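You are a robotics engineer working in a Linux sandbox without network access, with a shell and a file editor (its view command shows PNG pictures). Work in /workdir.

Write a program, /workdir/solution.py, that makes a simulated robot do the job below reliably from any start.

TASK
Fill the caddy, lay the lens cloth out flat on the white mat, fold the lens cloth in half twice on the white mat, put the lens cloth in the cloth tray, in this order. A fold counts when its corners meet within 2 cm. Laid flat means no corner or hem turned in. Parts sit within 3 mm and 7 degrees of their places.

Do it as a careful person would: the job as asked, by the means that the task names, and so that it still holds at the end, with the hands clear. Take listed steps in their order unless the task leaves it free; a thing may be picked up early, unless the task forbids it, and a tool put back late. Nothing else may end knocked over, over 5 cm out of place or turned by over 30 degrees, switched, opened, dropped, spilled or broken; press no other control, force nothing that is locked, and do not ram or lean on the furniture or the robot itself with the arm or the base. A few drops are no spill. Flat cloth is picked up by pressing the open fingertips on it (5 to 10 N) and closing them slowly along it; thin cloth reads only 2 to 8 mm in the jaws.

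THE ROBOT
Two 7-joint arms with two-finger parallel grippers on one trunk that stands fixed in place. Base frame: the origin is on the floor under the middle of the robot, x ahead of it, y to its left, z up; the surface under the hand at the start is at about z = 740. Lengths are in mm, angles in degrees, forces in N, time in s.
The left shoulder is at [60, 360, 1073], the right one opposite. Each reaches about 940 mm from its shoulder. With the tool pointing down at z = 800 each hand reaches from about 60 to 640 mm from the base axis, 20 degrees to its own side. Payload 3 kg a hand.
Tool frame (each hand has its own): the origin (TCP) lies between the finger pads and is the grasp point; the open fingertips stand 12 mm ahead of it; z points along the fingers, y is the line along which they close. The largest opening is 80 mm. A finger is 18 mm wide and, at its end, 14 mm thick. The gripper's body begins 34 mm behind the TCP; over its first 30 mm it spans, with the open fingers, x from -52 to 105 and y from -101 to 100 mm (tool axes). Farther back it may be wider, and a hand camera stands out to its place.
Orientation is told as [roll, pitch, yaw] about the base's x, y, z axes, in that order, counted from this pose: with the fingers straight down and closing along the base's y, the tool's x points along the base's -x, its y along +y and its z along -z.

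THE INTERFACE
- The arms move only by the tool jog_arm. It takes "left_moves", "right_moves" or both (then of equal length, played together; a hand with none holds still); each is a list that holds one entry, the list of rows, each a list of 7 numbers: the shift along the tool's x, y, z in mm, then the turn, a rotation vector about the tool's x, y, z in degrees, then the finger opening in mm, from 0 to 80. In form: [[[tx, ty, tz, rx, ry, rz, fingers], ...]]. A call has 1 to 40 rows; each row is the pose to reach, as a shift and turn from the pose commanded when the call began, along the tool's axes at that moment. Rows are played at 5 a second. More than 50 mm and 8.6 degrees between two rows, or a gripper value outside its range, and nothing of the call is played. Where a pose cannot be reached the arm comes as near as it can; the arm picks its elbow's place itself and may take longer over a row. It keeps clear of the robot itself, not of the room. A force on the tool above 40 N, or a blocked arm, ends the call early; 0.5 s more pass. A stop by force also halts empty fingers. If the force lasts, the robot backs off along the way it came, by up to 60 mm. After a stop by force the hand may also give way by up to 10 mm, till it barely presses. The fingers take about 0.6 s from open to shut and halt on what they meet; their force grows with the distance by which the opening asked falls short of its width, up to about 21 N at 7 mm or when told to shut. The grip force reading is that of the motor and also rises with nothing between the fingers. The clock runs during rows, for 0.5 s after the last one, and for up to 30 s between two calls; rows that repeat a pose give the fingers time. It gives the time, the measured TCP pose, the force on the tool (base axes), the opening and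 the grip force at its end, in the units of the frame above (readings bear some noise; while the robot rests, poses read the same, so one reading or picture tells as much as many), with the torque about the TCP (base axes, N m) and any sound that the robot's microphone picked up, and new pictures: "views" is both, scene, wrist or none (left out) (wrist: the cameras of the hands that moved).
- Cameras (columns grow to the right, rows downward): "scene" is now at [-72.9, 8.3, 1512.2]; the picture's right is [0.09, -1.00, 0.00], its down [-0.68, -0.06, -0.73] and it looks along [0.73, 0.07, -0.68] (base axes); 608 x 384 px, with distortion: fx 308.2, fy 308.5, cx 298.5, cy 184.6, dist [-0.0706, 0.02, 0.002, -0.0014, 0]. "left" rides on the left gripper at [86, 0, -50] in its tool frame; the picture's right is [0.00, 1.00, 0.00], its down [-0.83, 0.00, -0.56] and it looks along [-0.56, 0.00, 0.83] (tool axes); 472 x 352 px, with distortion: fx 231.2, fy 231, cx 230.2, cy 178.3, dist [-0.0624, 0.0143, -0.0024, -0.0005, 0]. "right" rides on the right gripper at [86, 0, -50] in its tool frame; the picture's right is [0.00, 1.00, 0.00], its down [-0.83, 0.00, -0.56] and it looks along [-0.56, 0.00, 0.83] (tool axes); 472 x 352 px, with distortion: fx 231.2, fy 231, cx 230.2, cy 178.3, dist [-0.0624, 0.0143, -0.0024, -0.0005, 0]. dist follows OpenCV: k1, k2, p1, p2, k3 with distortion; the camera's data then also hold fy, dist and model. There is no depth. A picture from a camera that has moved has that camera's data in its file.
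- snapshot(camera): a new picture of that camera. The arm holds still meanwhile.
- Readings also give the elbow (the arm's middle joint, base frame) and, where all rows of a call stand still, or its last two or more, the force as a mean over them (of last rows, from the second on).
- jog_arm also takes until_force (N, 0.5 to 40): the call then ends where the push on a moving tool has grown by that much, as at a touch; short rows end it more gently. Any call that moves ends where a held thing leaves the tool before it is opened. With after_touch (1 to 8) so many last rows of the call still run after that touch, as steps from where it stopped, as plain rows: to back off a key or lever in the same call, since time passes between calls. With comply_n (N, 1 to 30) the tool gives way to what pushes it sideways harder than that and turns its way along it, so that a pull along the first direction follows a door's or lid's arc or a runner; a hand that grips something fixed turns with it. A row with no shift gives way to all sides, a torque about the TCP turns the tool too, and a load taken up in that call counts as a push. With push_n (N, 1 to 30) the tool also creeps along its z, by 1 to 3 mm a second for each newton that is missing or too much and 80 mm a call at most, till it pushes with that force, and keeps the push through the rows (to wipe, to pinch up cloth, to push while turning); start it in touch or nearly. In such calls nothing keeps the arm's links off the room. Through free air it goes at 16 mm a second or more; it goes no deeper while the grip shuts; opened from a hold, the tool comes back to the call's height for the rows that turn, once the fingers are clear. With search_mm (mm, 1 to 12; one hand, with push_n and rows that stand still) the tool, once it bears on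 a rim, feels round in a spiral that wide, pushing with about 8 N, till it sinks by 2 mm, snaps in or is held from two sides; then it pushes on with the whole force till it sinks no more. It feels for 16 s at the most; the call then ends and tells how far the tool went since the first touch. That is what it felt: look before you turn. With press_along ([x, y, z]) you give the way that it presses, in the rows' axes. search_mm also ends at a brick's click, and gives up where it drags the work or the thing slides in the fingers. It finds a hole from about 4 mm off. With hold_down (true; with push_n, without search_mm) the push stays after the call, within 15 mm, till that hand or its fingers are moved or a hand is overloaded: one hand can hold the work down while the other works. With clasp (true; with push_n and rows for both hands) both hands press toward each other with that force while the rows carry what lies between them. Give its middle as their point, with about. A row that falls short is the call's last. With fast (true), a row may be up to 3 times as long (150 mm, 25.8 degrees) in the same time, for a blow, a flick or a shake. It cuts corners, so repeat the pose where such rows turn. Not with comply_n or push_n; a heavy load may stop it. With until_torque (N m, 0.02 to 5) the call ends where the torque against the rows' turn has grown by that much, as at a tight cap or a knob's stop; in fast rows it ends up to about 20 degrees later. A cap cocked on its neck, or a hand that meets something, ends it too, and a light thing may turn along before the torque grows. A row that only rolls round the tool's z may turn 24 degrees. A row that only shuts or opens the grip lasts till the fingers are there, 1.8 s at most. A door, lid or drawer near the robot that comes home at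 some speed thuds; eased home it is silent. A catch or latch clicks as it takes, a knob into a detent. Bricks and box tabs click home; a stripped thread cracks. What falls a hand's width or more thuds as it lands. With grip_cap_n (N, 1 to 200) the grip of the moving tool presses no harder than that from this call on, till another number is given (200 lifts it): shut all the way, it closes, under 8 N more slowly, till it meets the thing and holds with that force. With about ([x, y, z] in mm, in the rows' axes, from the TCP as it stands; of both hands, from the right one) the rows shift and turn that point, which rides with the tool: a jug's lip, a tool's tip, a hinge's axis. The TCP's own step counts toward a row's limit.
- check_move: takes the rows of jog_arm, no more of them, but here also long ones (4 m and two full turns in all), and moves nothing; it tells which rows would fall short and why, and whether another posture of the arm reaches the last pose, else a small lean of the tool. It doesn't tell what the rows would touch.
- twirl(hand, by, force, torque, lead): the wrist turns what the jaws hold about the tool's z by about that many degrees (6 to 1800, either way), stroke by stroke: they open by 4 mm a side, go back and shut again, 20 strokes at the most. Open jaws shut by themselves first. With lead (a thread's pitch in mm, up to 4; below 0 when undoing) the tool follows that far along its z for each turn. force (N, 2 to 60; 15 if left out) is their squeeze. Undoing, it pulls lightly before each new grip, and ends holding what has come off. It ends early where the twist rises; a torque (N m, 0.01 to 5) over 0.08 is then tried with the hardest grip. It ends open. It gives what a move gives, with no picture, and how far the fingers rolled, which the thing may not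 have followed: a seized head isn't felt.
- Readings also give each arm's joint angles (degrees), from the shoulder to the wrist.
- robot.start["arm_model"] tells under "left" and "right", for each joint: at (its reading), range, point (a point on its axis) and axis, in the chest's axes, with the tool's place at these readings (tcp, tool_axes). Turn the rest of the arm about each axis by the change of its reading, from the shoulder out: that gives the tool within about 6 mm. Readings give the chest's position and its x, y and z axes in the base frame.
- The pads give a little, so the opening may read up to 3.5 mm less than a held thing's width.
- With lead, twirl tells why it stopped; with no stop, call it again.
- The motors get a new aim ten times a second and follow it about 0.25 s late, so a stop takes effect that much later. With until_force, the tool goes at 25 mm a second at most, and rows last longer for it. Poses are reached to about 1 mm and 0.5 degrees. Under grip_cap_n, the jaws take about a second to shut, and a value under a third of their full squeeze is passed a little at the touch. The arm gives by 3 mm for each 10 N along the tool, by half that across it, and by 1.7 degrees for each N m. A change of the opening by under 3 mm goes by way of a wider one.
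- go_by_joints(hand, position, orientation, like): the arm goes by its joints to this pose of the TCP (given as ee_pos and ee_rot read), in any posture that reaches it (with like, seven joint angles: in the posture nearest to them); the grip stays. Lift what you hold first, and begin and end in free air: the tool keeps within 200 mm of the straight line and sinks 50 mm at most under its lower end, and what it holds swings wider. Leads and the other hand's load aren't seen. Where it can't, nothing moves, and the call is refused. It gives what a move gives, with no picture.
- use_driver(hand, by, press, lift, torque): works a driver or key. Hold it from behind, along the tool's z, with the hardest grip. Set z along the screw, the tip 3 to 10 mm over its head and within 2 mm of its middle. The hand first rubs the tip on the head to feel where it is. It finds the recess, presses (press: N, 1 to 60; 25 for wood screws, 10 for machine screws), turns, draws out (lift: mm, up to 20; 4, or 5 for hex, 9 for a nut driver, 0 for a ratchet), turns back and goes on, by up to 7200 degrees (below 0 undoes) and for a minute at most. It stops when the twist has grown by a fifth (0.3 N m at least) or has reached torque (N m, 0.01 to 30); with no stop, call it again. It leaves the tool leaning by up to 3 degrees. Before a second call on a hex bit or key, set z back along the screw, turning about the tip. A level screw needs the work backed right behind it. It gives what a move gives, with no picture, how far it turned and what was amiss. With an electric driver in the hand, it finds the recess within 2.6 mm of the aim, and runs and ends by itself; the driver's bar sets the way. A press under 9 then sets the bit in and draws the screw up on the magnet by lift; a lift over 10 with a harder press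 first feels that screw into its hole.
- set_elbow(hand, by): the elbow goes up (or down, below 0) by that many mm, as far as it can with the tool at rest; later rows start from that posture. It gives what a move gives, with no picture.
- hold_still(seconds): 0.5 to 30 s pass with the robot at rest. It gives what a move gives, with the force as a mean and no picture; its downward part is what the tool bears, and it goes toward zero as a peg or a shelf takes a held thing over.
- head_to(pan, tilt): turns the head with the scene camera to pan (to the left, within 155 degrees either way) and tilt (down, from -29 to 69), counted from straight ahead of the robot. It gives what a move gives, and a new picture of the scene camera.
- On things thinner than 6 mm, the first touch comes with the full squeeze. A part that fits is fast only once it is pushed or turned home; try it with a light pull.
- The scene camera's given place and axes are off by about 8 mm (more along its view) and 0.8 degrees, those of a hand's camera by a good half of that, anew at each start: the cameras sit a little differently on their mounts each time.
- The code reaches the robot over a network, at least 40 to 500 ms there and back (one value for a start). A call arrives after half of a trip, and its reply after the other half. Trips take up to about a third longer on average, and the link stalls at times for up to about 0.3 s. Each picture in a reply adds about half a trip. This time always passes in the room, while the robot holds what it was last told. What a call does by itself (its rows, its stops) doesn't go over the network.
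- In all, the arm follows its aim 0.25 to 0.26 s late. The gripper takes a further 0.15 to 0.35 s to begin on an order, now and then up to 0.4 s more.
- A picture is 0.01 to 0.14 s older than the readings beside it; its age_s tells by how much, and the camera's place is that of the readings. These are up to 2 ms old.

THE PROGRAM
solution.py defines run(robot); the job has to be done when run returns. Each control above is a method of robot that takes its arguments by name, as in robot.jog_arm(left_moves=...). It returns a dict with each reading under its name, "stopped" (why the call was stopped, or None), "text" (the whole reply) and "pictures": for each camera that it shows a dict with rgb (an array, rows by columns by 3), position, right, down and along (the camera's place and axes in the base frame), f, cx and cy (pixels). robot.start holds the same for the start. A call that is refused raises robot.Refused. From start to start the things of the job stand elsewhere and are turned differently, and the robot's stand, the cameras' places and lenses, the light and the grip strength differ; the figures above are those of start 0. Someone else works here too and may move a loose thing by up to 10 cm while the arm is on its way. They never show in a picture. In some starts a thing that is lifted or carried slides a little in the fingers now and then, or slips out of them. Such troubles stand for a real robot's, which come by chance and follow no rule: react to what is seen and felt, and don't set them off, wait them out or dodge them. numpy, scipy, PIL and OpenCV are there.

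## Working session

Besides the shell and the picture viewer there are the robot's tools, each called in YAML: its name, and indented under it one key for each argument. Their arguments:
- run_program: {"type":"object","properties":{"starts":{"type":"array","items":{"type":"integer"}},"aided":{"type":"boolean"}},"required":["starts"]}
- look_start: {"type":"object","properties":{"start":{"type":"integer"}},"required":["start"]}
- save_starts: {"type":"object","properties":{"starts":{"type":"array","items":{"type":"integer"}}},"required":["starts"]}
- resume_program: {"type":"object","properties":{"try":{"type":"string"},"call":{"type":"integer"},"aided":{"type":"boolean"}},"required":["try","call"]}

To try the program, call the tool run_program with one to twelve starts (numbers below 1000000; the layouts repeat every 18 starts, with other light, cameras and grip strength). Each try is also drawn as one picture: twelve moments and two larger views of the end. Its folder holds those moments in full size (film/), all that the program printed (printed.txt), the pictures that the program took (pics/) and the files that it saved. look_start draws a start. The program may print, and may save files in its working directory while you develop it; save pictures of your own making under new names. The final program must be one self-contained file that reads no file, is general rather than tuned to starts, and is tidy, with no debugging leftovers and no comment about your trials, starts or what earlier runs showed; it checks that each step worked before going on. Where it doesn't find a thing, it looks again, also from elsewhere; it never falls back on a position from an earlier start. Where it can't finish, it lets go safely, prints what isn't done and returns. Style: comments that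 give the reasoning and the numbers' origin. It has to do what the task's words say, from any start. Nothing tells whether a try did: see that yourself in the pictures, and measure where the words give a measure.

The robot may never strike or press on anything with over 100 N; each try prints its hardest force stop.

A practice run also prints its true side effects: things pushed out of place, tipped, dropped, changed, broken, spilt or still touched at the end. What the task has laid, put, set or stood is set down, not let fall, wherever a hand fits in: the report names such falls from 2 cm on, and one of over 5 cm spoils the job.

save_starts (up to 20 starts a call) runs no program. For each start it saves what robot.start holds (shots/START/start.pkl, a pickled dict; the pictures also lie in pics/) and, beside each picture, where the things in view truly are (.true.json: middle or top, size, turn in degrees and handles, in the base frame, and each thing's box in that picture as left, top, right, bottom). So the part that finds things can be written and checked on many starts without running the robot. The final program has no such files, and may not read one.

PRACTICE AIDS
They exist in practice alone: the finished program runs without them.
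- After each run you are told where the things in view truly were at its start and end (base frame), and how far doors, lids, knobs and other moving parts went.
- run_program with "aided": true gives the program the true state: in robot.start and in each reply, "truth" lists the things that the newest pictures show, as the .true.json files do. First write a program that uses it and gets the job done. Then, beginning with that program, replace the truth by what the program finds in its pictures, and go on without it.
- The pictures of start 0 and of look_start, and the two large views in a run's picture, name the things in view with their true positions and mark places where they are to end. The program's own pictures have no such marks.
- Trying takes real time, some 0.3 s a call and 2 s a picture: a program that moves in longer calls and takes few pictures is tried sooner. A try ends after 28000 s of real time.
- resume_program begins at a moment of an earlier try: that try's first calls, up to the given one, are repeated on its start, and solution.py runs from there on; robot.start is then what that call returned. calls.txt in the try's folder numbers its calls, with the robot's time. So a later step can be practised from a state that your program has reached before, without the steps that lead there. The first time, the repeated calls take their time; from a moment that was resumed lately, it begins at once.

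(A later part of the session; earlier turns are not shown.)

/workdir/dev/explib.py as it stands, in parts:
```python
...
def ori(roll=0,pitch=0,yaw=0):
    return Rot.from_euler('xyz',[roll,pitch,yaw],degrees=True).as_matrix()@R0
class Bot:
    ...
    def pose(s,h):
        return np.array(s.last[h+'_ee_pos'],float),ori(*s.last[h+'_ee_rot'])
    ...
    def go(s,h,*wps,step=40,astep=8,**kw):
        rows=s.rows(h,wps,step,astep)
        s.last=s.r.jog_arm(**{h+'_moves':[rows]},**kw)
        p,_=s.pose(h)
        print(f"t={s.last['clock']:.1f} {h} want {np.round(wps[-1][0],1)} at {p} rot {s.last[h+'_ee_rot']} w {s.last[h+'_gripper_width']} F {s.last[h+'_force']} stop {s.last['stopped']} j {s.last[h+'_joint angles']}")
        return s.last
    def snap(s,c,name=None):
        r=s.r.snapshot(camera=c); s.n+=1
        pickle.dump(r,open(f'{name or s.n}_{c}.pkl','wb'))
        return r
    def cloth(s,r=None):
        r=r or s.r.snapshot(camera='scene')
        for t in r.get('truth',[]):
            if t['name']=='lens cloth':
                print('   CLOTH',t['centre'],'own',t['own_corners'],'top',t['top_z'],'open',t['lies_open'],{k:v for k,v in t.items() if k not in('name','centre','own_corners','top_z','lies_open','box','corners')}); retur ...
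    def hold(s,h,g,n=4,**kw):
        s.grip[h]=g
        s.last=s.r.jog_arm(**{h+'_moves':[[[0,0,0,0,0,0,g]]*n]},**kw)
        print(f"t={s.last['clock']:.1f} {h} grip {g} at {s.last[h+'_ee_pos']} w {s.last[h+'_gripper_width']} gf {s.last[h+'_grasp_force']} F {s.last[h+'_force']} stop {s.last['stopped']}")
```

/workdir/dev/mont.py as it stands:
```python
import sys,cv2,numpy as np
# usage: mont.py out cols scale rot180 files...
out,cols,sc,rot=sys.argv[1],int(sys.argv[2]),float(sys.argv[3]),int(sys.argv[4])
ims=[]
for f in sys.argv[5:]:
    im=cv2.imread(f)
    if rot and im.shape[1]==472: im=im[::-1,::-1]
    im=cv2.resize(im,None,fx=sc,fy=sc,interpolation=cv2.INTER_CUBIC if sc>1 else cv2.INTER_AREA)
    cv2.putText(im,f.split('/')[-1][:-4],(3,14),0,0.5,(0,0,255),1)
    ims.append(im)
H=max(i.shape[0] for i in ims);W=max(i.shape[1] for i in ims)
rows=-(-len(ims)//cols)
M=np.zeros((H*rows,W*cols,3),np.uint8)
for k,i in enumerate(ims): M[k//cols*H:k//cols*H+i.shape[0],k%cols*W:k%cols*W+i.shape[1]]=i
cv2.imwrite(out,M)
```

run_program:
  starts: [0]
  aided: true

```text
start 0: the program ran to its end; ended at 27 s after 19 calls; force stops 0; side effects: clean cloth is still touched; picture: runs/004_start0/film.png
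truly, at the start (base frame, mm): air blower middle [728.0, 377.0, 794.0], turned 11.0 degrees; fluid bottle middle [697.0, 539.0, 782.0], turned 88.0 degrees; swab tube middle [704.0, 437.0, 780.0], turned -103.0 degrees; dust brush middle [677.0, 316.0, 773.0], turned 123.0 degrees; tissue pack middle [609.0, 508.0, 770.0], turned -55.0 degrees; lens cloth middle [636.0, -218.0, 760.0], its own corners [[706.0, -206.0, 741.0], [669.0, -293.0, 753.0], [651.0, -304.0, 744.0], [641.0, -154.0, 741.0]], 22% lying open; white mat top [740.0, 100.0, 742.0], turned -90.0 degrees; clean tray top [850.0, -239.0, 744.0], turned -83.0 degrees; cloth tray middle [850.0, -239.0, 750.0], turned -83.0 degrees
truly, at the end (base frame, mm): air blower middle [728.0, 377.0, 794.0], turned 11.0 degrees; fluid bottle middle [697.0, 539.0, 782.0], turned 88.0 degrees; swab tube middle [704.0, 437.0, 780.0], turned -103.0 degrees; dust brush middle [677.0, 316.0, 773.0], turned 123.0 degrees; tissue pack middle [609.0, 508.0, 770.0], turned -55.0 degrees; lens cloth middle [642.0, -114.0, 1094.0], its own corners [[648.0, -148.0, 950.0], [654.0, -51.0, 1047.0], [684.0, -82.0, 1096.0], [603.0, -108.0, 1071.0]], 12% lying open; white mat top [740.0, 100.0, 742.0], turned -90.0 degrees; clean tray top [850.0, -239.0, 744.0], turned -83.0 degrees; caddy middle [810.0, 415.0, 752.0], turned -90.0 degrees
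218.0, 760.0] own [[706.0, -206.0, 741.0], [669.0, -293.0, 753.0], [651.0, -304.0, 744.0], [641.0, -154.0, 741.0]] top 802.0 open 0.22 {}
t=2.7 right want [ 636 -218  830] at [ 635.9 -217.1  830. ] rot [0.0, 0.1, 0.0] w 59.8 F [0.0, -0.1, 1.2] stop None j [14.1, 28.7, -0.2, 117.6, 0.2, 33.8, 13.7]
t=5.9 right want [ 636 -218  765] at [ 635.9 -218.4  763.8] rot [0.0, 0.0, 0.0] w 59.8 F [-0.1, -0.3, 0.6] stop None j [14.0, 37.2, -0.2, 115.7, 0.2, 27.1, 13.6]
t=12.1 right grip 0 at [636.3, -218.3, 766.4] w 7.7 gf 8.9 F [1.2, -0.7, 4.4] stop None
t=14.0 right want [ 636 -218  900] at [ 634.8 -217.   898.2] rot [-0.4, 0.1, -0.1] w 4.9 F [-0.1, 0.5, -0.9] stop None j [14.4, 20.8, -0.3, 117.9, -0.4, 41.5, 14.5]
   CLOTH [625.0, -217.0, 845.0] own [[665.0, -184.0, 741.0], [670.0, -264.0, 802.0], [626.0, -266.0, 844.0], [644.0, -185.0, 818.0]] top 917.0 open 0.12 {}
t=17.0 right want [ 636 -100 1150] at [ 635.8 -102.1 1150.2] rot [0.0, 0.0, -0.1] w 4.9 F [-0.2, 0.0, 0.7] stop None j [20.6, 12.8, 4.0, 90.2, -0.9, 77.1, 24.8]
   CLOTH [623.0, -101.0, 1095.0] own [[598.0, -83.0, 950.0], [671.0, -148.0, 1053.0], [627.0, -152.0, 1096.0], [646.0, -70.0, 1070.0]] top 1168.0 open 0.12 {}
t=22.3 left want [ 600  250 1000] at [ 599.7  249.2 1000.6] rot [0.1, -45.2, -90.1] w 80.3 F [-0.3, 0.4, 1.1] stop None j [-19.7, 8.2, 20.0, 124.3, 51.0, 60.2, -121.4]
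   CLOTH [623.0, -101.0, 1095.0] own [[597.0, -82.0, 950.0], [671.0, -147.0, 1053.0], [627.0, -153.0, 1098.0], [646.0, -69.0, 1071.0]] top 1169.0 open 0.12 {}
t=24.6 right want [ 636 -100 1150] at [ 635.9  -99.6 1150.1] rot [-0.1, 0.1, 60.0] w 4.9 F [0.7, -0.3, 0.0] stop None j [16.4, 13.2, 9.1, 89.8, -2.2, 77.2, -34.2]
   CLOTH [628.0, -112.0, 1095.0] own [[600.0, -128.0, 950.0], [690.0, -93.0, 1050.0], [675.0, -132.0, 1096.0], [612.0, -75.0, 1071.0]] top 1169.0 open 0.12 {}
   CLOTH [628.0, -112.0, 1095.0] own [[600.0, -129.0, 950.0], [690.0, -93.0, 1050.0], [675.0, -132.0, 1096.0], [612.0, -76.0, 1070.0]] top 1169.0 open 0.12 {}
t=27.0 right want [ 636 -100 1150] at [ 636.5  -99.9 1149.4] rot [-0.1, -0.5, 120.1] w 4.9 F [0.7, -0.3, 0.0] stop None j [11.6, 13.4, 14.2, 90.0, -2.9, 77.0, -93.9]
   CLOTH [642.0, -114.0, 1094.0] own [[653.0, -146.0, 950.0], [653.0, -52.0, 1047.0], [684.0, -82.0, 1096.0], [603.0, -108.0, 1071.0]] top 1169.0 open 0.12 {}
   CLOTH [642.0, -114.0, 1094.0] own [[649.0, -148.0, 950.0], [653.0, -52.0, 1047.0], [684.0, -82.0, 1096.0], [603.0, -108.0, 1071.0]] top 1169.0 open 0.12 {}
115.5803804397583
```

```bash
cd /workdir; R=$(ls -d runs/* | tail -1); ls $R/pics/*.png; python3 dev/mont.py tmp/a.png 3 1 1 $(ls $R/pics/*.png | tail -n +4)
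```

```text
runs/004_start0/pics/000_left.png
runs/004_start0/pics/000_right.png
runs/004_start0/pics/000_scene.png
runs/004_start0/pics/002_right.png
runs/004_start0/pics/006_right.png
runs/004_start0/pics/009_right.png
runs/004_start0/pics/011_scene.png
runs/004_start0/pics/013_scene.png
runs/004_start0/pics/016_left.png
runs/004_start0/pics/018_left.png
runs/004_start0/pics/019_scene.png
runs/004_start0/pics/021_left.png
runs/004_start0/pics/022_scene.png
```

View /workdir/tmp/a.png

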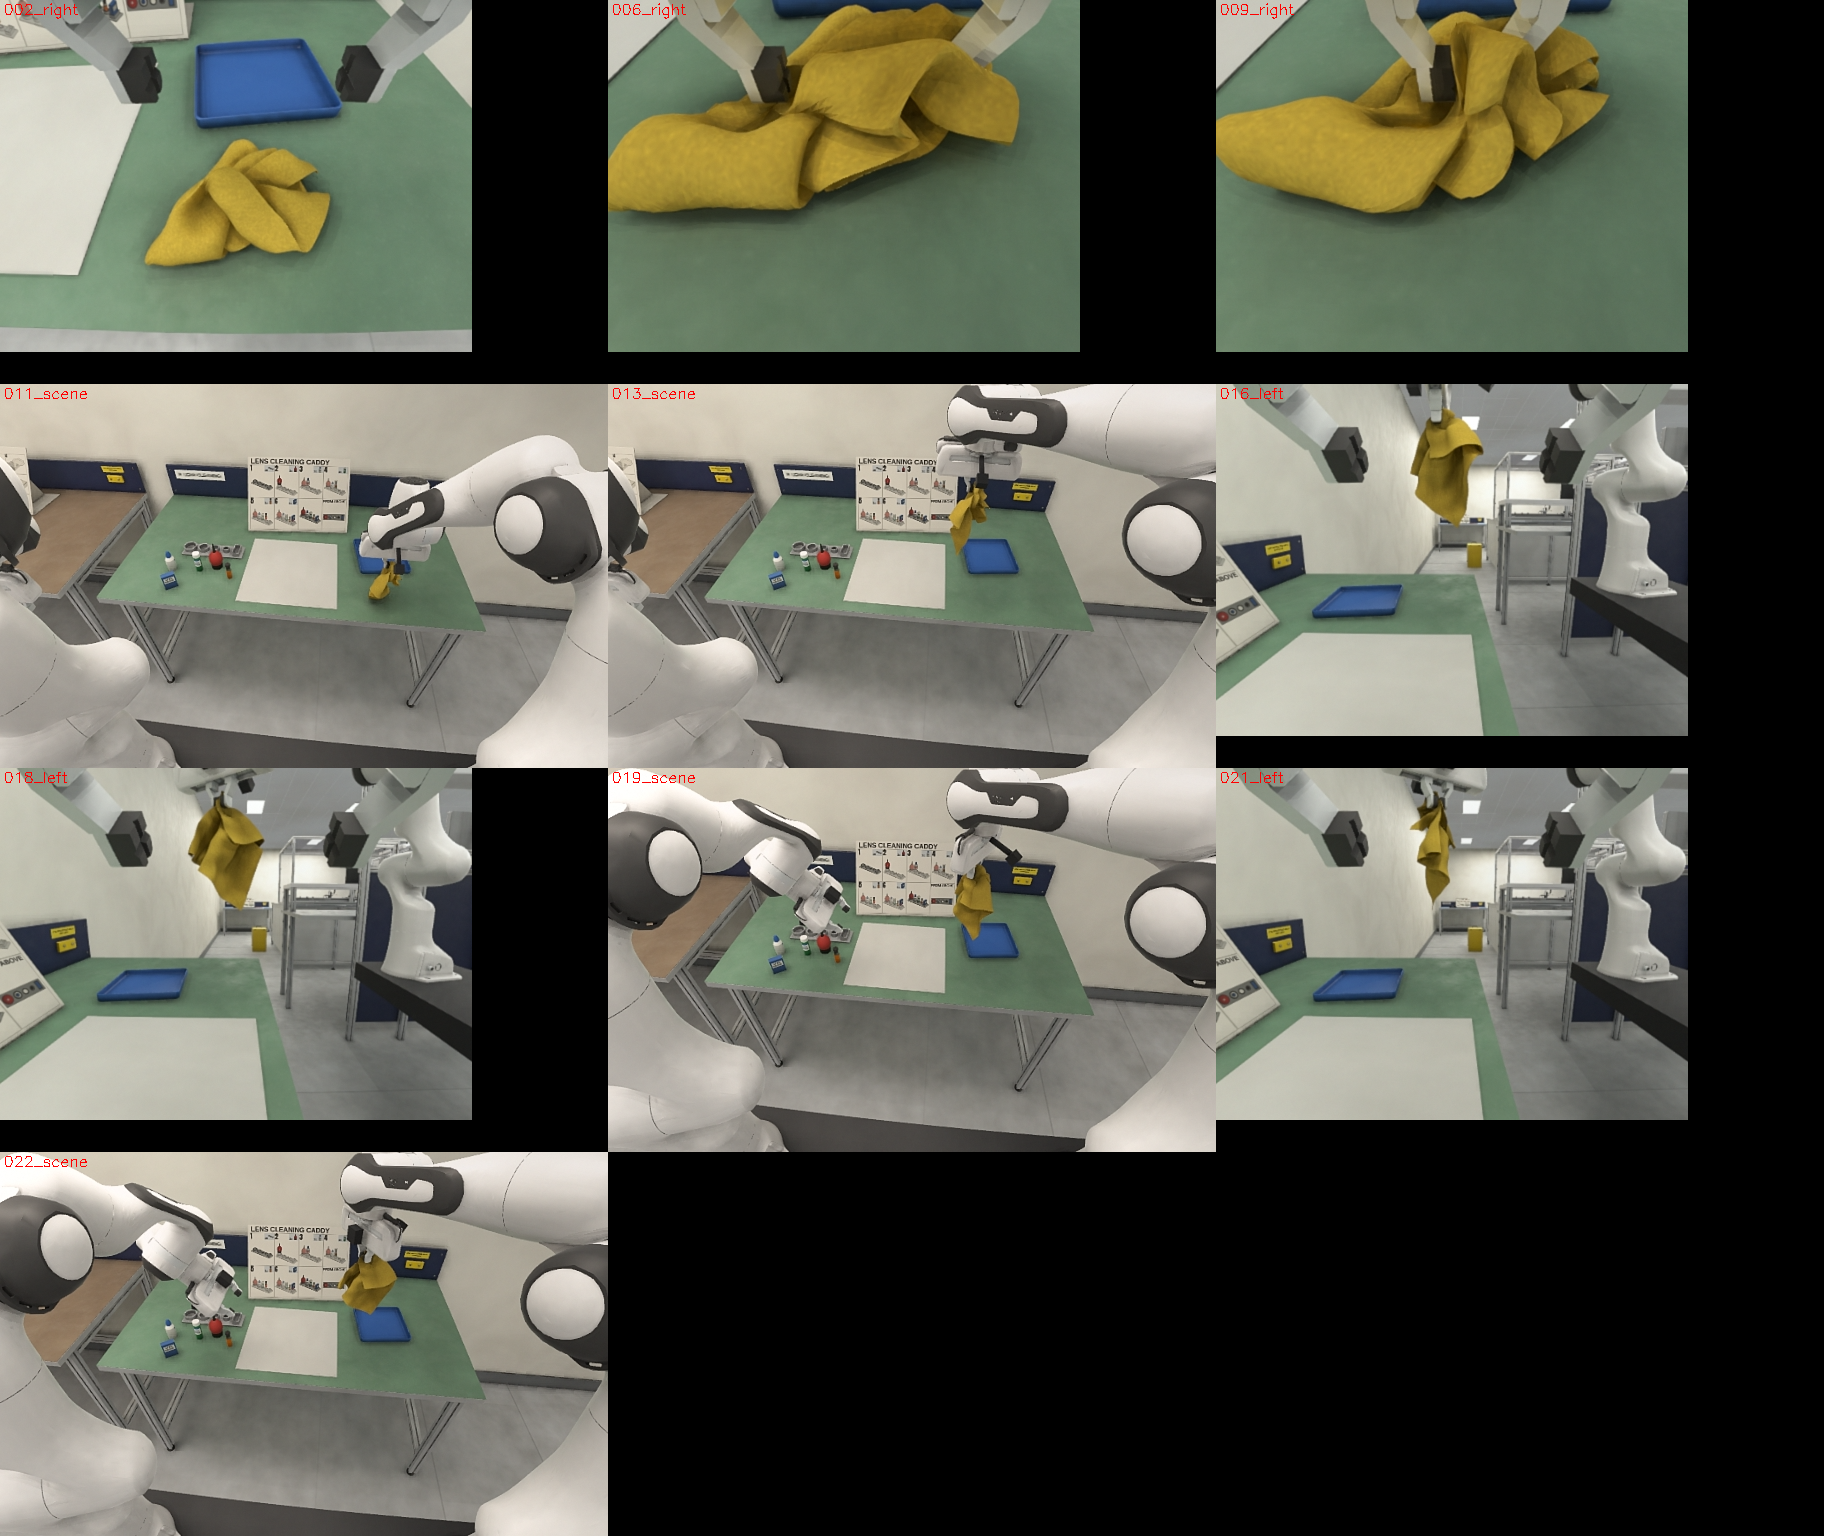

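```bash
cd /workdir; cat dev/explib.py > solution.py; cat >> solution.py <<'E'
def run(robot):
    b=Bot(robot); t0=time.time(); b.grip['right']=0
    b.go('right',([636,-50,1170],ori(yaw=30)))
    robot.hold_still(seconds=1)
    t=b.cloth()
    c=np.array(min(t['own_corners'],key=lambda p:p[2]))
    R=ori(yaw=-70,pitch=-70)
    g=c+[0,0,18]
    b.go('left',(g-R[:,2]*120,R))
    b.snap('left')
    b.go('left',(g+R[:,2]*5,R),step=20)
    b.snap('left')
    b.hold('left',0,5)
    b.snap('left')
    b.go('left',([620,60,1100],ori(yaw=-70,pitch=-20)),step=25)
    b.cloth()
    b.hold('right',80,4)
    b.go('left',([620,100,1250],ori(yaw=-70,pitch=0)),step=25)
    b.cloth()
    b.go('right',([560,-250,1150],ori(yaw=30)),([560,-200,1000],ori(yaw=80,pitch=-45)))
    b.cloth(b.snap('right'))
    for y in (-25,20,65):
        b.go('left',([620,100,1250],ori(yaw=y)))
        b.cloth(b.snap('right'))
        b.snap('scene')
    b.snap('left')
    print(time.time()-t0)
E
```

```text
(no output)
```

resume_program:
  try: "runs/004_start0"
  call: 13
  aided: true

```text
start 0: the program ran to its end; ended at 49 s after 26 calls; force stops 0; side effects: clean cloth is still touched; picture: runs/005_start0/film.png
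truly, at the start (base frame, mm): air blower middle [728.0, 377.0, 794.0], turned 11.0 degrees; fluid bottle middle [697.0, 539.0, 782.0], turned 88.0 degrees; swab tube middle [704.0, 437.0, 780.0], turned -103.0 degrees; dust brush middle [677.0, 316.0, 773.0], turned 123.0 degrees; tissue pack middle [609.0, 508.0, 770.0], turned -55.0 degrees; lens cloth middle [636.0, -218.0, 760.0], its own corners [[706.0, -206.0, 741.0], [669.0, -293.0, 753.0], [651.0, -304.0, 744.0], [641.0, -154.0, 741.0]], 22% lying open; white mat top [740.0, 100.0, 742.0], turned -90.0 degrees; clean tray top [850.0, -239.0, 744.0], turned -83.0 degrees; cloth tray middle [850.0, -239.0, 750.0], turned -83.0 degrees
truly, at the end (base frame, mm): air blower middle [728.0, 377.0, 794.0], turned 11.0 degrees; fluid bottle middle [697.0, 539.0, 782.0], turned 88.0 degrees; swab tube middle [704.0, 437.0, 780.0], turned -103.0 degrees; dust brush middle [677.0, 316.0, 773.0], turned 123.0 degrees; tissue pack middle [609.0, 508.0, 770.0], turned -55.0 degrees; lens cloth middle [634.0, 118.0, 1065.0], its own corners [[617.0, 91.0, 1232.0], [603.0, 113.0, 990.0], [602.0, 106.0, 886.0], [677.0, 155.0, 1028.0]], 12% lying open; white mat top [740.0, 100.0, 742.0], turned -90.0 degrees; clean tray top [850.0, -239.0, 744.0], turned -83.0 degrees; cloth tray middle [850.0, -239.0, 750.0], turned -83.0 degrees
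.0], [627.0, -15.0, 1091.0]] top 1189.0 open 0.12 {}
t=27.3 left want [ 554.4   53.  1029. ] at [ 553.5   52.1 1028.4] rot [0.2, -69.9, -70.4] w 80.3 F [0.0, -1.2, 0.9] stop None j [-8.0, 2.1, 31.9, 135.4, 109.2, 45.3, -137.5]
t=29.4 left want [594.6 -57.4 986.3] at [594.  -55.6 985.8] rot [0.2, -69.9, -70.1] w 80.3 F [-0.6, 0.3, 0.0] stop None j [-1.1, 23.8, 37.5, 116.2, 115.3, 29.9, -147.2]
t=32.0 left grip 0 at [593.9, -55.5, 985.8] w 1.5 gf 20.7 F [0.0, 1.1, -0.3] stop None
t=34.1 left want [ 620   60 1100] at [ 621.1   59.2 1100.2] rot [0.0, -20.0, -70.0] w 1.5 F [0.3, -0.3, -0.3] stop None j [5.7, 7.5, 20.4, 109.8, 14.8, 49.6, -52.7]
   CLOTH [625.0, -41.0, 1122.0] own [[620.0, 62.0, 1079.0], [685.0, -58.0, 1067.0], [653.0, -95.0, 1115.0], [626.0, 1.0, 1108.0]] top 1189.0 open 0.16 {}
t=36.3 right grip 80 at [636.0, -48.8, 1170.0] w 79.4 gf 0.0 F [-0.1, -0.1, 0.3] stop None
t=38.9 left want [ 620  100 1250] at [ 620.   100.  1250.1] rot [-0.2, -0.1, -70.1] w 1.5 F [-0.8, -0.5, -0.9] stop None j [-2.5, 14.3, 33.1, 75.9, -7.6, 92.1, -40.6]
   CLOTH [621.0, 74.0, 1065.0] own [[617.0, 109.0, 1231.0], [648.0, 87.0, 989.0], [644.0, 102.0, 886.0], [609.0, 11.0, 1032.0]] top 1257.0 open 0.11 {}
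t=42.6 right want [ 560 -200 1000] at [ 560.4 -201.2 1001.4] rot [-0.2, -44.7, 80.3] w 79.4 F [-0.2, 0.1, 0.3] stop None j [21.1, -0.9, -13.1, 136.0, 62.3, 48.7, -117.2]
   CLOTH [623.0, 79.0, 1065.0] own [[616.0, 109.0, 1231.0], [649.0, 99.0, 991.0], [647.0, 105.0, 886.0], [605.0, 22.0, 1029.0]] top 1256.0 open 0.12 {}
t=44.4 left want [ 620  100 1250] at [ 621.   100.2 1250.4] rot [-0.2, -0.1, -25.2] w 1.5 F [-1.0, 0.3, 0.7] stop None j [1.3, 13.8, 28.3, 75.9, -6.3, 91.9, 3.4]
   CLOTH [640.0, 88.0, 1065.0] own [[612.0, 104.0, 1232.0], [637.0, 121.0, 991.0], [631.0, 122.0, 886.0], [674.0, 41.0, 1029.0]] top 1257.0 open 0.12 {}
t=46.4 left want [ 620  100 1250] at [ 619.4  100.3 1249.7] rot [-0.1, -0.1, 19.9] w 1.5 F [0.0, 0.3, -0.1] stop None j [4.8, 12.9, 23.9, 76.7, -5.2, 91.3, 48.0]
   CLOTH [642.0, 105.0, 1064.0] own [[610.0, 97.0, 1231.0], [613.0, 123.0, 991.0], [610.0, 119.0, 885.0], [699.0, 103.0, 1028.0]] top 1256.0 open 0.12 {}
t=48.3 left want [ 620  100 1250] at [ 621.   100.1 1250.1] rot [-0.1, -0.1, 65.1] w 1.5 F [1.0, -0.7, -0.5] stop None j [8.4, 13.0, 19.7, 76.0, -4.5, 91.6, 92.6]
   CLOTH [634.0, 119.0, 1064.0] own [[617.0, 91.0, 1232.0], [603.0, 111.0, 991.0], [603.0, 103.0, 886.0], [672.0, 160.0, 1028.0]] top 1257.0 open 0.12 {}
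88.23568034172058
```

```bash
cd /workdir; R=$(ls -d runs/* | tail -1); cat runs/004_start0/calls.txt | tr '\n' ';'; cut -c1-230 $R/printed.txt; python3 dev/mont.py tmp/a.png 3 1 1 $(ls $R/pics/*.png | tail -n 15)
```

```text
1 1.7 s jog_arm;2 1.8 s snapshot;3 2.7 s jog_arm;4 5.9 s jog_arm;5 5.9 s snapshot;6 12.1 s jog_arm;7 12.2 s snapshot;8 14.0 s jog_arm;9 14.0 s snapshot;10 17.0 s jog_arm;11 17.1 s snapshot;12 22.3 s jog_arm;13 22.3 s snapshot;14 24.6 s jog_arm;15 24.7 s snapshot;16 24.8 s snapshot;17 27.0 s jog_arm;18 27.0 s snapshot;19 27.1 s snapshot;t=23.8 right want [ 636  -50 1170] at [ 636.   -48.8 1169.7] rot [0.2, 0.0, 30.0] w 4.7 F [0.7, -0.1, -0.7] stop None j [21.5, 17.9, 8.4, 80.3, -2.4, 82.0, -0.2]
   CLOTH [624.0, -55.0, 1115.0] own [[593.0, -53.0, 970.0], [688.0, -69.0, 1072.0], [654.0, -96.0, 1115.0], [627.0, -15.0, 1091.0]] top 1189.0 open 0.12 {}
t=27.3 left want [ 554.4   53.  1029. ] at [ 553.5   52.1 1028.4] rot [0.2, -69.9, -70.4] w 80.3 F [0.0, -1.2, 0.9] stop None j [-8.0, 2.1, 31.9, 135.4, 109.2, 45.3, -137.5]
t=29.4 left want [594.6 -57.4 986.3] at [594.  -55.6 985.8] rot [0.2, -69.9, -70.1] w 80.3 F [-0.6, 0.3, 0.0] stop None j [-1.1, 23.8, 37.5, 116.2, 115.3, 29.9, -147.2]
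t=32.0 left grip 0 at [593.9, -55.5, 985.8] w 1.5 gf 20.7 F [0.0, 1.1, -0.3] stop None
t=34.1 left want [ 620   60 1100] at [ 621.1   59.2 1100.2] rot [0.0, -20.0, -70.0] w 1.5 F [0.3, -0.3, -0.3] stop None j [5.7, 7.5, 20.4, 109.8, 14.8, 49.6, -52.7]
   CLOTH [625.0, -41.0, 1122.0] own [[620.0, 62.0, 1079.0], [685.0, -58.0, 1067.0], [653.0, -95.0, 1115.0], [626.0, 1.0, 1108.0]] top 1189.0 open 0.16 {}
t=36.3 right grip 80 at [636.0, -48.8, 1170.0] w 79.4 gf 0.0 F [-0.1, -0.1, 0.3] stop None
t=38.9 left want [ 620  100 1250] at [ 620.   100.  1250.1] rot [-0.2, -0.1, -70.1] w 1.5 F [-0.8, -0.5, -0.9] stop None j [-2.5, 14.3, 33.1, 75.9, -7.6, 92.1, -40.6]
   CLOTH [621.0, 74.0, 1065.0] own [[617.0, 109.0, 1231.0], [648.0, 87.0, 989.0], [644.0, 102.0, 886.0], [609.0, 11.0, 1032.0]] top 1257.0 open 0.11 {}
t=42.6 right want [ 560 -200 1000] at [ 560.4 -201.2 1001.4] rot [-0.2, -44.7, 80.3] w 79.4 F [-0.2, 0.1, 0.3] stop None j [21.1, -0.9, -13.1, 136.0, 62.3, 48.7, -117.2]
   CLOTH [623.0, 79.0, 1065.0] own [[616.0, 109.0, 1231.0], [649.0, 99.0, 991.0], [647.0, 105.0, 886.0], [605.0, 22.0, 1029.0]] top 1256.0 open 0.12 {}
t=44.4 left want [ 620  100 1250] at [ 621.   100.2 1250.4] rot [-0.2, -0.1, -25.2] w 1.5 F [-1.0, 0.3, 0.7] stop None j [1.3, 13.8, 28.3, 75.9, -6.3, 91.9, 3.4]
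   CLOTH [640.0, 88.0, 1065.0] own [[612.0, 104.0, 1232.0], [637.0, 121.0, 991.0], [631.0, 122.0, 886.0], [674.0, 41.0, 1029.0]] top 1257.0 open 0.12 {}
t=46.4 left want [ 620  100 1250] at [ 619.4  100.3 1249.7] rot [-0.1, -0.1, 19.9] w 1.5 F [0.0, 0.3, -0.1] stop None j [4.8, 12.9, 23.9, 76.7, -5.2, 91.3, 48.0]
   CLOTH [642.0, 105.0, 1064.0] own [[610.0, 97.0, 1231.0], [613.0, 123.0, 991.0], [610.0, 119.0, 885.0], [699.0, 103.0, 1028.0]] top 1256.0 open 0.12 {}
t=48.3 left want [ 620  100 1250] at [ 621.   100.1 1250.1] rot [-0.1, -0.1, 65.1] w 1.5 F [1.0, -0.7, -0.5] stop None j [8.4, 13.0, 19.7, 76.0, -4.5, 91.6, 92.6]
   CLOTH [634.0, 119.0, 1064.0] own [[617.0, 91.0, 1232.0], [603.0, 111.0, 991.0], [603.0, 103.0, 886.0], [672.0, 160.0, 1028.0]] top 1257.0 open 0.12 {}
88.23568034172058
```

View /workdir/tmp/a.png

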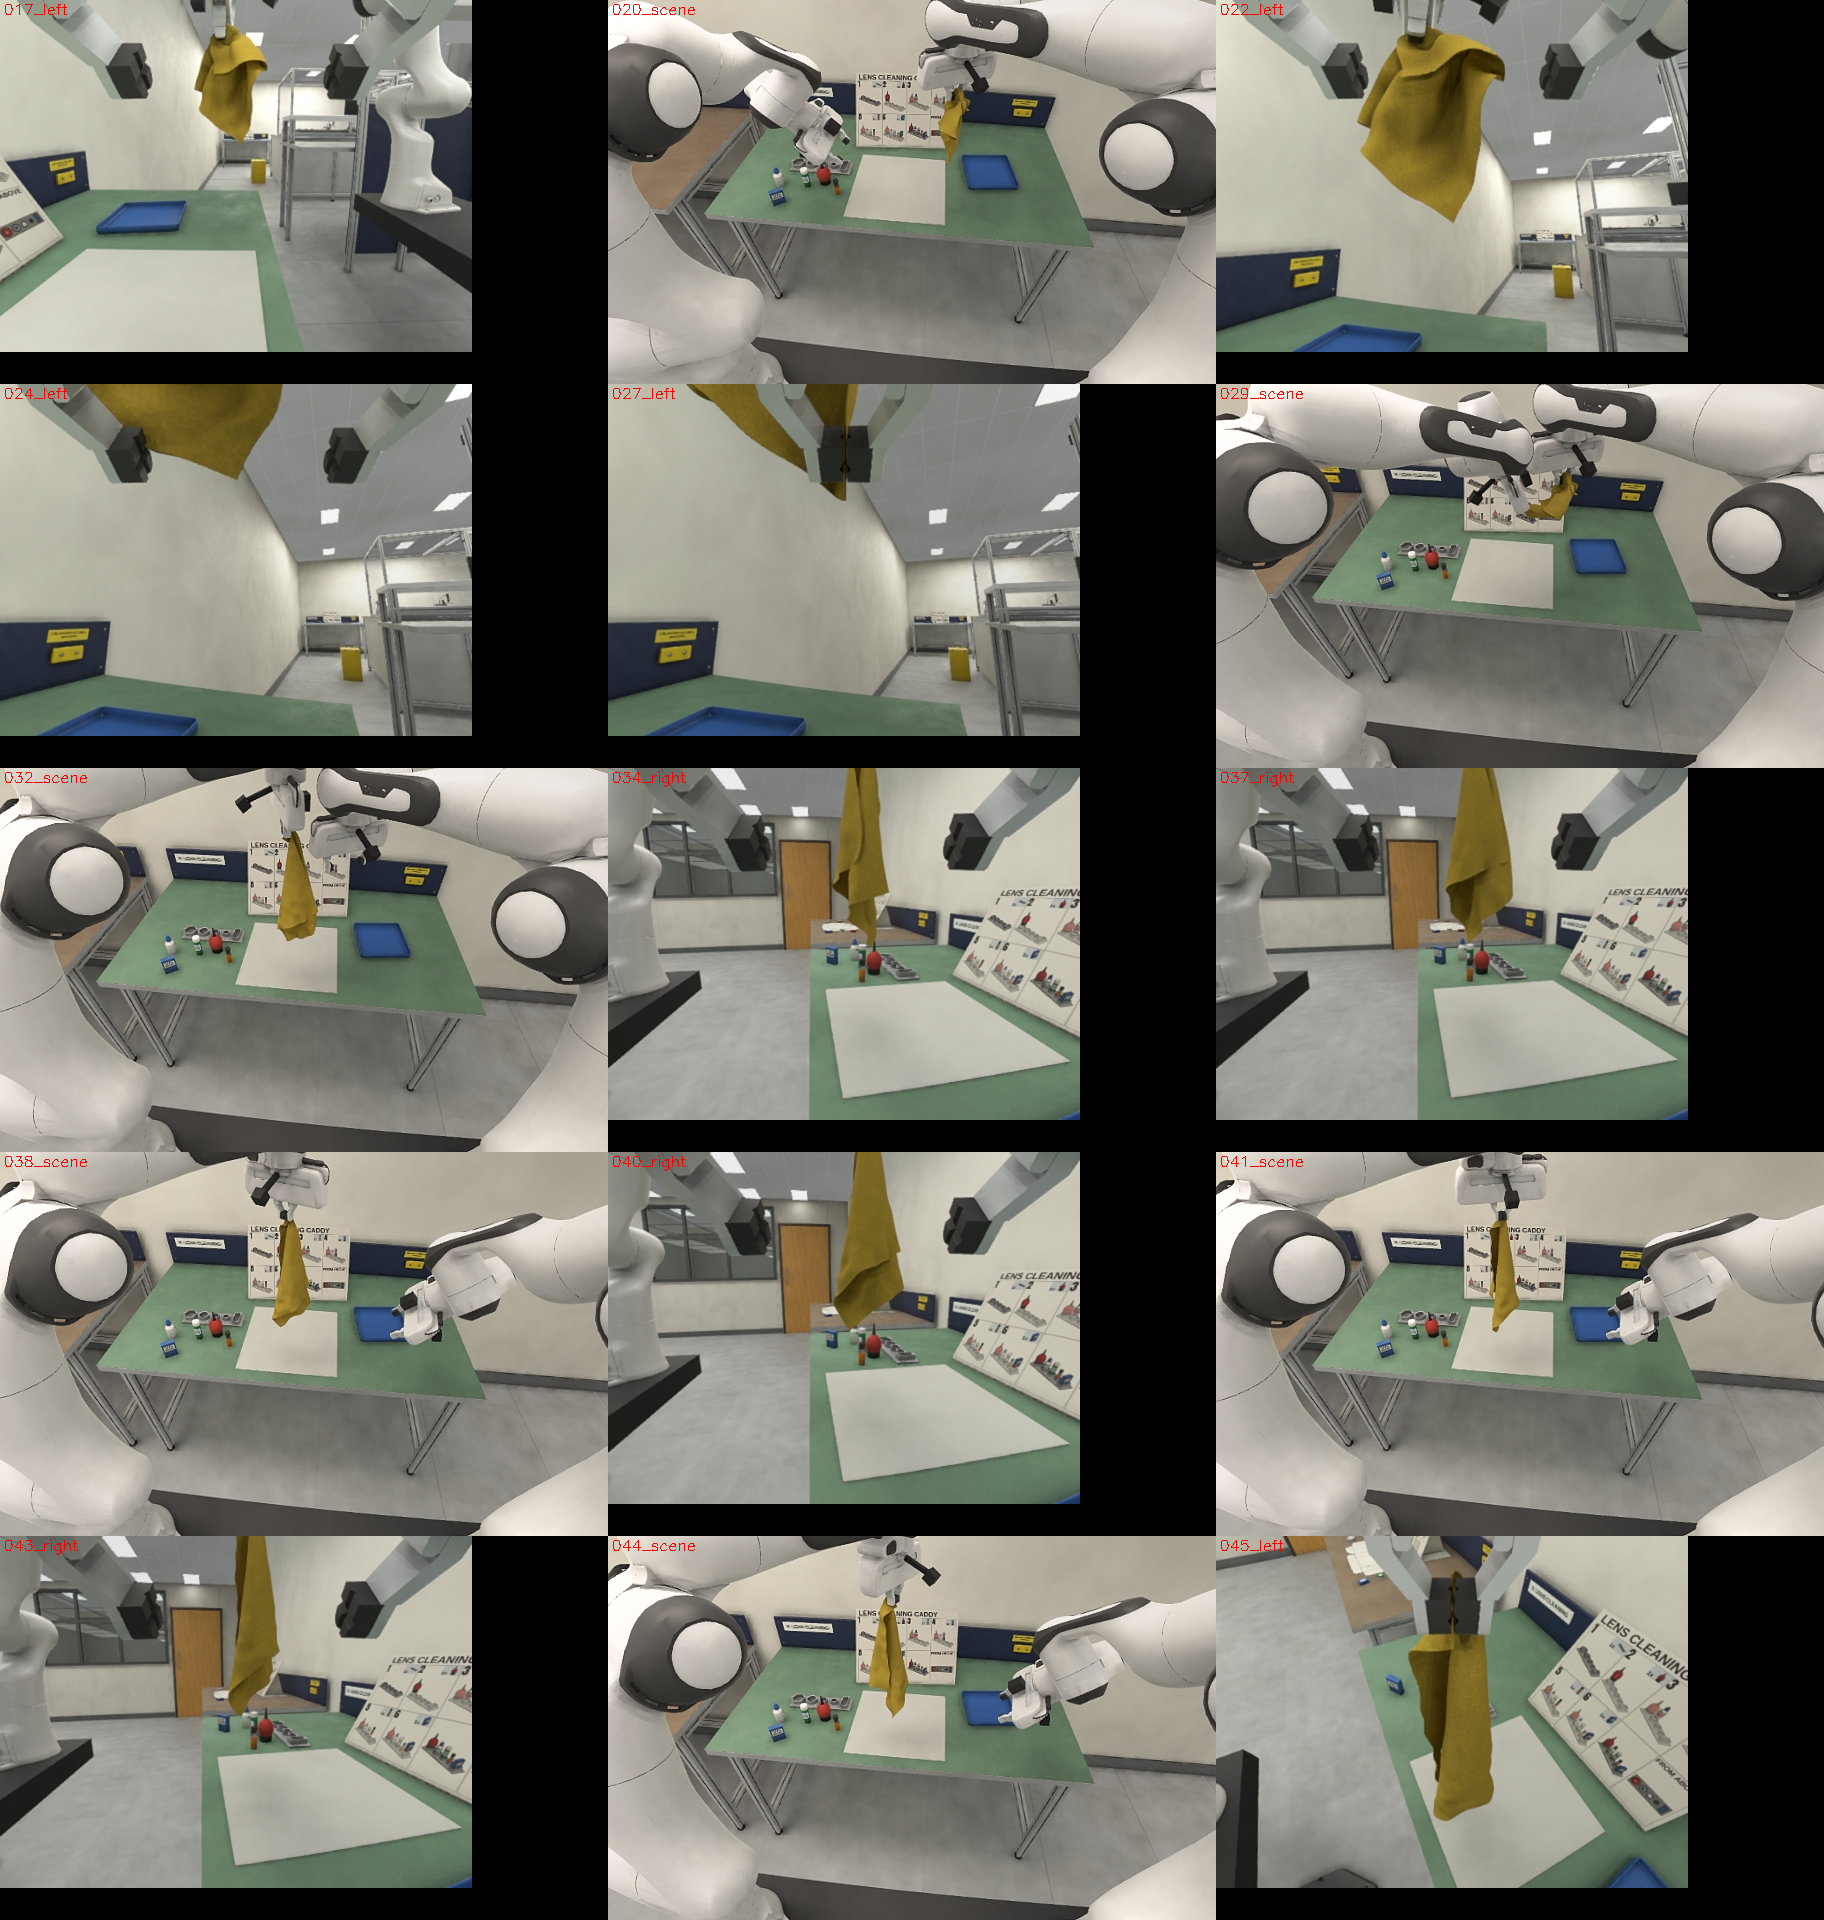

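```bash
cd /workdir; cat >> dev/explib.py <<'E'
    def go2(s,L,Rr,step=40,astep=8,**kw):
        st={h:s.pose(h) for h in('left','right')}; cur=dict(st); out={'left':[],'right':[]}
        for wl,wr in zip(L,Rr):
            seg={}; n=1
            for h,w in(('left',wl),('right',wr)):
                p,R=cur[h]; q=np.array(w[0],float); Q=R if w[1] is None else w[1]
                if len(w)>2 and w[2] is not None: s.grip[h]=w[2]
                rv=Rot.from_matrix(R.T@Q).as_rotvec(); seg[h]=(p,R,q,rv); cur[h]=(q,Q)
                n=max(n,int(np.ceil(max(np.linalg.norm(q-p)/step,np.degrees(np.linalg.norm(rv))/astep))))
            for h,(p,R,q,rv) in seg.items():
                p0,Rb=st[h]
                for i in range(1,n+1):
                    pi=p+(q-p)*i/n; Ri=R@Rot.from_rotvec(rv*i/n).as_matrix()
                    out[h].append([float(v) for v in (*(Rb.T@(pi-p0)),*Rot.from_matrix(Rb.T@Ri).as_rotvec(degrees=True),s.grip[h])])
        s.last=s.r.jog_arm(left_moves=[out['left']],right_moves=[out['right']],**kw)
        for h,w in(('left',L[-1]),('right',Rr[-1])):
            print(f"t={s.last['clock']:.1f} {h} want {np.round(w[0],1)} at {s.last[h+'_ee_pos']} rot {s.last[h+'_ee_rot']} w {s.last[h+'_gripper_width']} F {s.last[h+'_force']} stop {s.last['stopped']} j {np.round(s.last[h+'_joint angles'])}")
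def lean(yaw,out=0,side=0):
    # tool yawed, then fingers swung toward +x by out and toward +y by side
    return Rot.from_euler('yx',[-out,side],degrees=True).as_matrix()@ori(yaw=yaw)
E
cat dev/explib.py > solution.py; cat >> solution.py <<'E'
def run(robot):
    b=Bot(robot); t0=time.time(); b.grip['left']=0
    b.go('left',([620,100,1250],ori(yaw=-60)))
    robot.hold_still(seconds=1.5)
    t=b.cloth()
    c=np.array(t['own_corners'][3])
    R=ori(yaw=90,pitch=-60)
    g=c+[0,14,4]
    b.go('right',(g-R[:,2]*80,R,50))
    b.snap('right')
    b.go('right',(g,R),step=20)
    b.snap('right')
    b.hold('right',0,4)
    b.snap('right')
    b.go2([([700,200,1120],ori(yaw=-90))],[([700,0,1120],ori(yaw=90,pitch=-20))],step=25)
    b.cloth()
    for d in (110,118,124,130):
        b.go2([([700,100+d,1120],ori(yaw=-90))],[([700,100-d,1120],ori(yaw=90))],step=25)
        if abs(b.last['left_force'][1])>2.5: break
    b.cloth()
    def both(x,z,out): return ([x,100+d-2,z],lean(-90,out)),([x,100-d+2,z],lean(90,out))
    W=[both(880,1030,45)]
    b.go2(*zip(*W),step=30); b.cloth()
    W=[both(880,1000,45),both(800,900,40),both(680,790,35),both(615,765,35)]
    b.go2(*zip(*W),step=20); b.cloth()
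    b.snap('left'); b.snap('right')
    b.grip={'left':20,'right':20}
    b.go2(*zip(*[both(615,765,35)]*4)); b.cloth()
    b.go2(*zip(*[both(580,790,35),both(560,900,0)]),step=20); b.cloth()
    b.go2([([500,500,1000],ori(),80)],[([680,60,1000],ori(pitch=15),80)]); b.cloth(b.snap('right'))
    print(time.time()-t0)
E
```

```text
(no output)
```

resume_program:
  try: "runs/005_start0"
  call: 39
  aided: true

```text
start 0: the program ran to its end; ended at 81 s after 28 calls; force stops 0; side effects: none; picture: runs/006_start0/film.png
truly, at the start (base frame, mm): air blower middle [728.0, 377.0, 794.0], turned 11.0 degrees; fluid bottle middle [697.0, 539.0, 782.0], turned 88.0 degrees; swab tube middle [704.0, 437.0, 780.0], turned -103.0 degrees; dust brush middle [677.0, 316.0, 773.0], turned 123.0 degrees; tissue pack middle [609.0, 508.0, 770.0], turned -55.0 degrees; lens cloth middle [636.0, -218.0, 760.0], its own corners [[706.0, -206.0, 741.0], [669.0, -293.0, 753.0], [651.0, -304.0, 744.0], [641.0, -154.0, 741.0]], 22% lying open; white mat top [740.0, 100.0, 742.0], turned -90.0 degrees; clean tray top [850.0, -239.0, 744.0], turned -83.0 degrees; cloth tray middle [850.0, -239.0, 750.0], turned -83.0 degrees
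truly, at the end (base frame, mm): air blower middle [728.0, 377.0, 794.0], turned 11.0 degrees; fluid bottle middle [697.0, 539.0, 782.0], turned 88.0 degrees; swab tube middle [704.0, 437.0, 780.0], turned -103.0 degrees; dust brush middle [677.0, 316.0, 773.0], turned 123.0 degrees; tissue pack middle [609.0, 508.0, 770.0], turned -55.0 degrees; lens cloth middle [655.0, 38.0, 748.0], its own corners [[624.0, 235.0, 743.0], [725.0, -4.0, 754.0], [726.0, -104.0, 745.0], [597.0, -25.0, 743.0]], 39% lying open; white mat top [740.0, 100.0, 742.0], turned -90.0 degrees; clean tray top [850.0, -239.0, 744.0], turned -83.0 degrees; caddy middle [810.0, 415.0, 752.0], turned -90.0 degrees; leaflet middle [1070.0, 106.0, 873.0], turned -85.0 degrees; cloth tray middle [850.0, -239.0, 750.0], turned -83.0 degrees
 65.  12.  83. -68.]
   CLOTH [694.0, 31.0, 1076.0] own [[699.0, 237.0, 1102.0], [717.0, -4.0, 1007.0], [657.0, -91.0, 971.0], [698.0, -36.0, 1127.0]] top 1133.0 open 0.16 {}
t=68.0 left want [ 880  228 1030] at [879.8, 228.4, 1030.2] rot [44.8, 0.3, -90.1] w 1.9 F [-0.5, -3.9, 1.3] stop None j [ -1.  40.  11.  84. -41.  16. -50.]
t=68.0 right want [ 880  -28 1030] at [879.5, -28.4, 1030.9] rot [-45.1, 0.2, 89.8] w 2.3 F [0.5, 4.1, 0.7] stop None j [ 42.  55. -30.  62.   5.  26. -61.]
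   CLOTH [894.0, 31.0, 990.0] own [[893.0, 237.0, 1017.0], [930.0, -3.0, 931.0], [880.0, -83.0, 884.0], [875.0, -36.0, 1035.0]] top 1040.0 open 0.21 {}
t=73.1 left want [615 228 765] at [617.1, 228.3, 763.6] rot [35.1, -0.1, -89.9] w 1.9 F [0.6, -2.7, 0.8] stop None j [ 56.  54. -48. 131. -36. -33. -19.]
t=73.1 right want [615 -28 765] at [616.4, -27.7, 765.1] rot [-35.3, -0.2, 89.9] w 2.5 F [0.0, 3.0, -0.7] stop None j [ 67.  52. -33. 119.  10. -10. -49.]
   CLOTH [655.0, 31.0, 753.0] own [[627.0, 237.0, 748.0], [722.0, -8.0, 756.0], [730.0, -103.0, 741.0], [612.0, -34.0, 770.0]] top 776.0 open 0.34 {}
t=74.7 left want [615 228 765] at [615.2, 229.5, 765.8] rot [35.2, -0.1, -89.8] w 18.9 F [1.8, 1.3, 3.2] stop None j [ 57.  54. -48. 132. -35. -33. -19.]
t=74.7 right want [615 -28 765] at [615.1, -29.1, 765.8] rot [-34.8, -0.1, 89.9] w 19.1 F [1.7, 0.0, 1.5] stop None j [ 67.  51. -32. 119.  10.  -9. -49.]
   CLOTH [655.0, 38.0, 748.0] own [[627.0, 235.0, 751.0], [725.0, -3.0, 754.0], [727.0, -103.0, 745.0], [605.0, -19.0, 764.0]] top 777.0 open 0.39 {}
t=77.4 left want [560 228 900] at [558.2, 228.2, 899.7] rot [-0.1, 0.1, -90.2] w 19.6 F [-0.9, 0.5, -0.7] stop None j [-12.  11.  26. 134.  -9.  36. -69.]
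t=77.4 right want [560 -28 900] at [559.3, -27.2, 900.1] rot [0.2, 0.1, 90.1] w 19.4 F [-0.2, 0.7, 0.8] stop None j [ 56.  24. -24. 116.  14.  43. -66.]
   CLOTH [655.0, 38.0, 748.0] own [[624.0, 235.0, 743.0], [725.0, -4.0, 754.0], [726.0, -104.0, 745.0], [597.0, -25.0, 743.0]] top 777.0 open 0.39 {}
t=80.8 left want [ 500  500 1000] at [501.5, 499.8, 999.0] rot [-0.2, 0.0, 0.0] w 79.9 F [-0.2, -0.2, -0.5] stop None j [-28.  -9.  10. 140.   2.  49. -19.]
t=80.8 right want [ 680   60 1000] at [678.2, 57.5, 998.1] rot [0.3, 14.6, 1.2] w 80.0 F [-1.0, -0.2, 0.5] stop None j [ 38.  66. -26.  25.  31. 104.  27.]
   CLOTH [655.0, 38.0, 748.0] own [[624.0, 235.0, 743.0], [725.0, -4.0, 754.0], [726.0, -104.0, 745.0], [597.0, -25.0, 743.0]] top 777.0 open 0.39 {}
118.26493215560913
```

```bash
cd /workdir; R=$(ls -d runs/* | tail -1); echo $R; tail -3 runs/005_start0/calls.txt; python3 dev/mont.py tmp/a.png 4 0.8 1 $(ls $R/pics/*.png | tail -n 13)
```

```text
runs/006_start0
37 48.4 s snapshot
38 48.5 s snapshot
39 48.6 s snapshot
```

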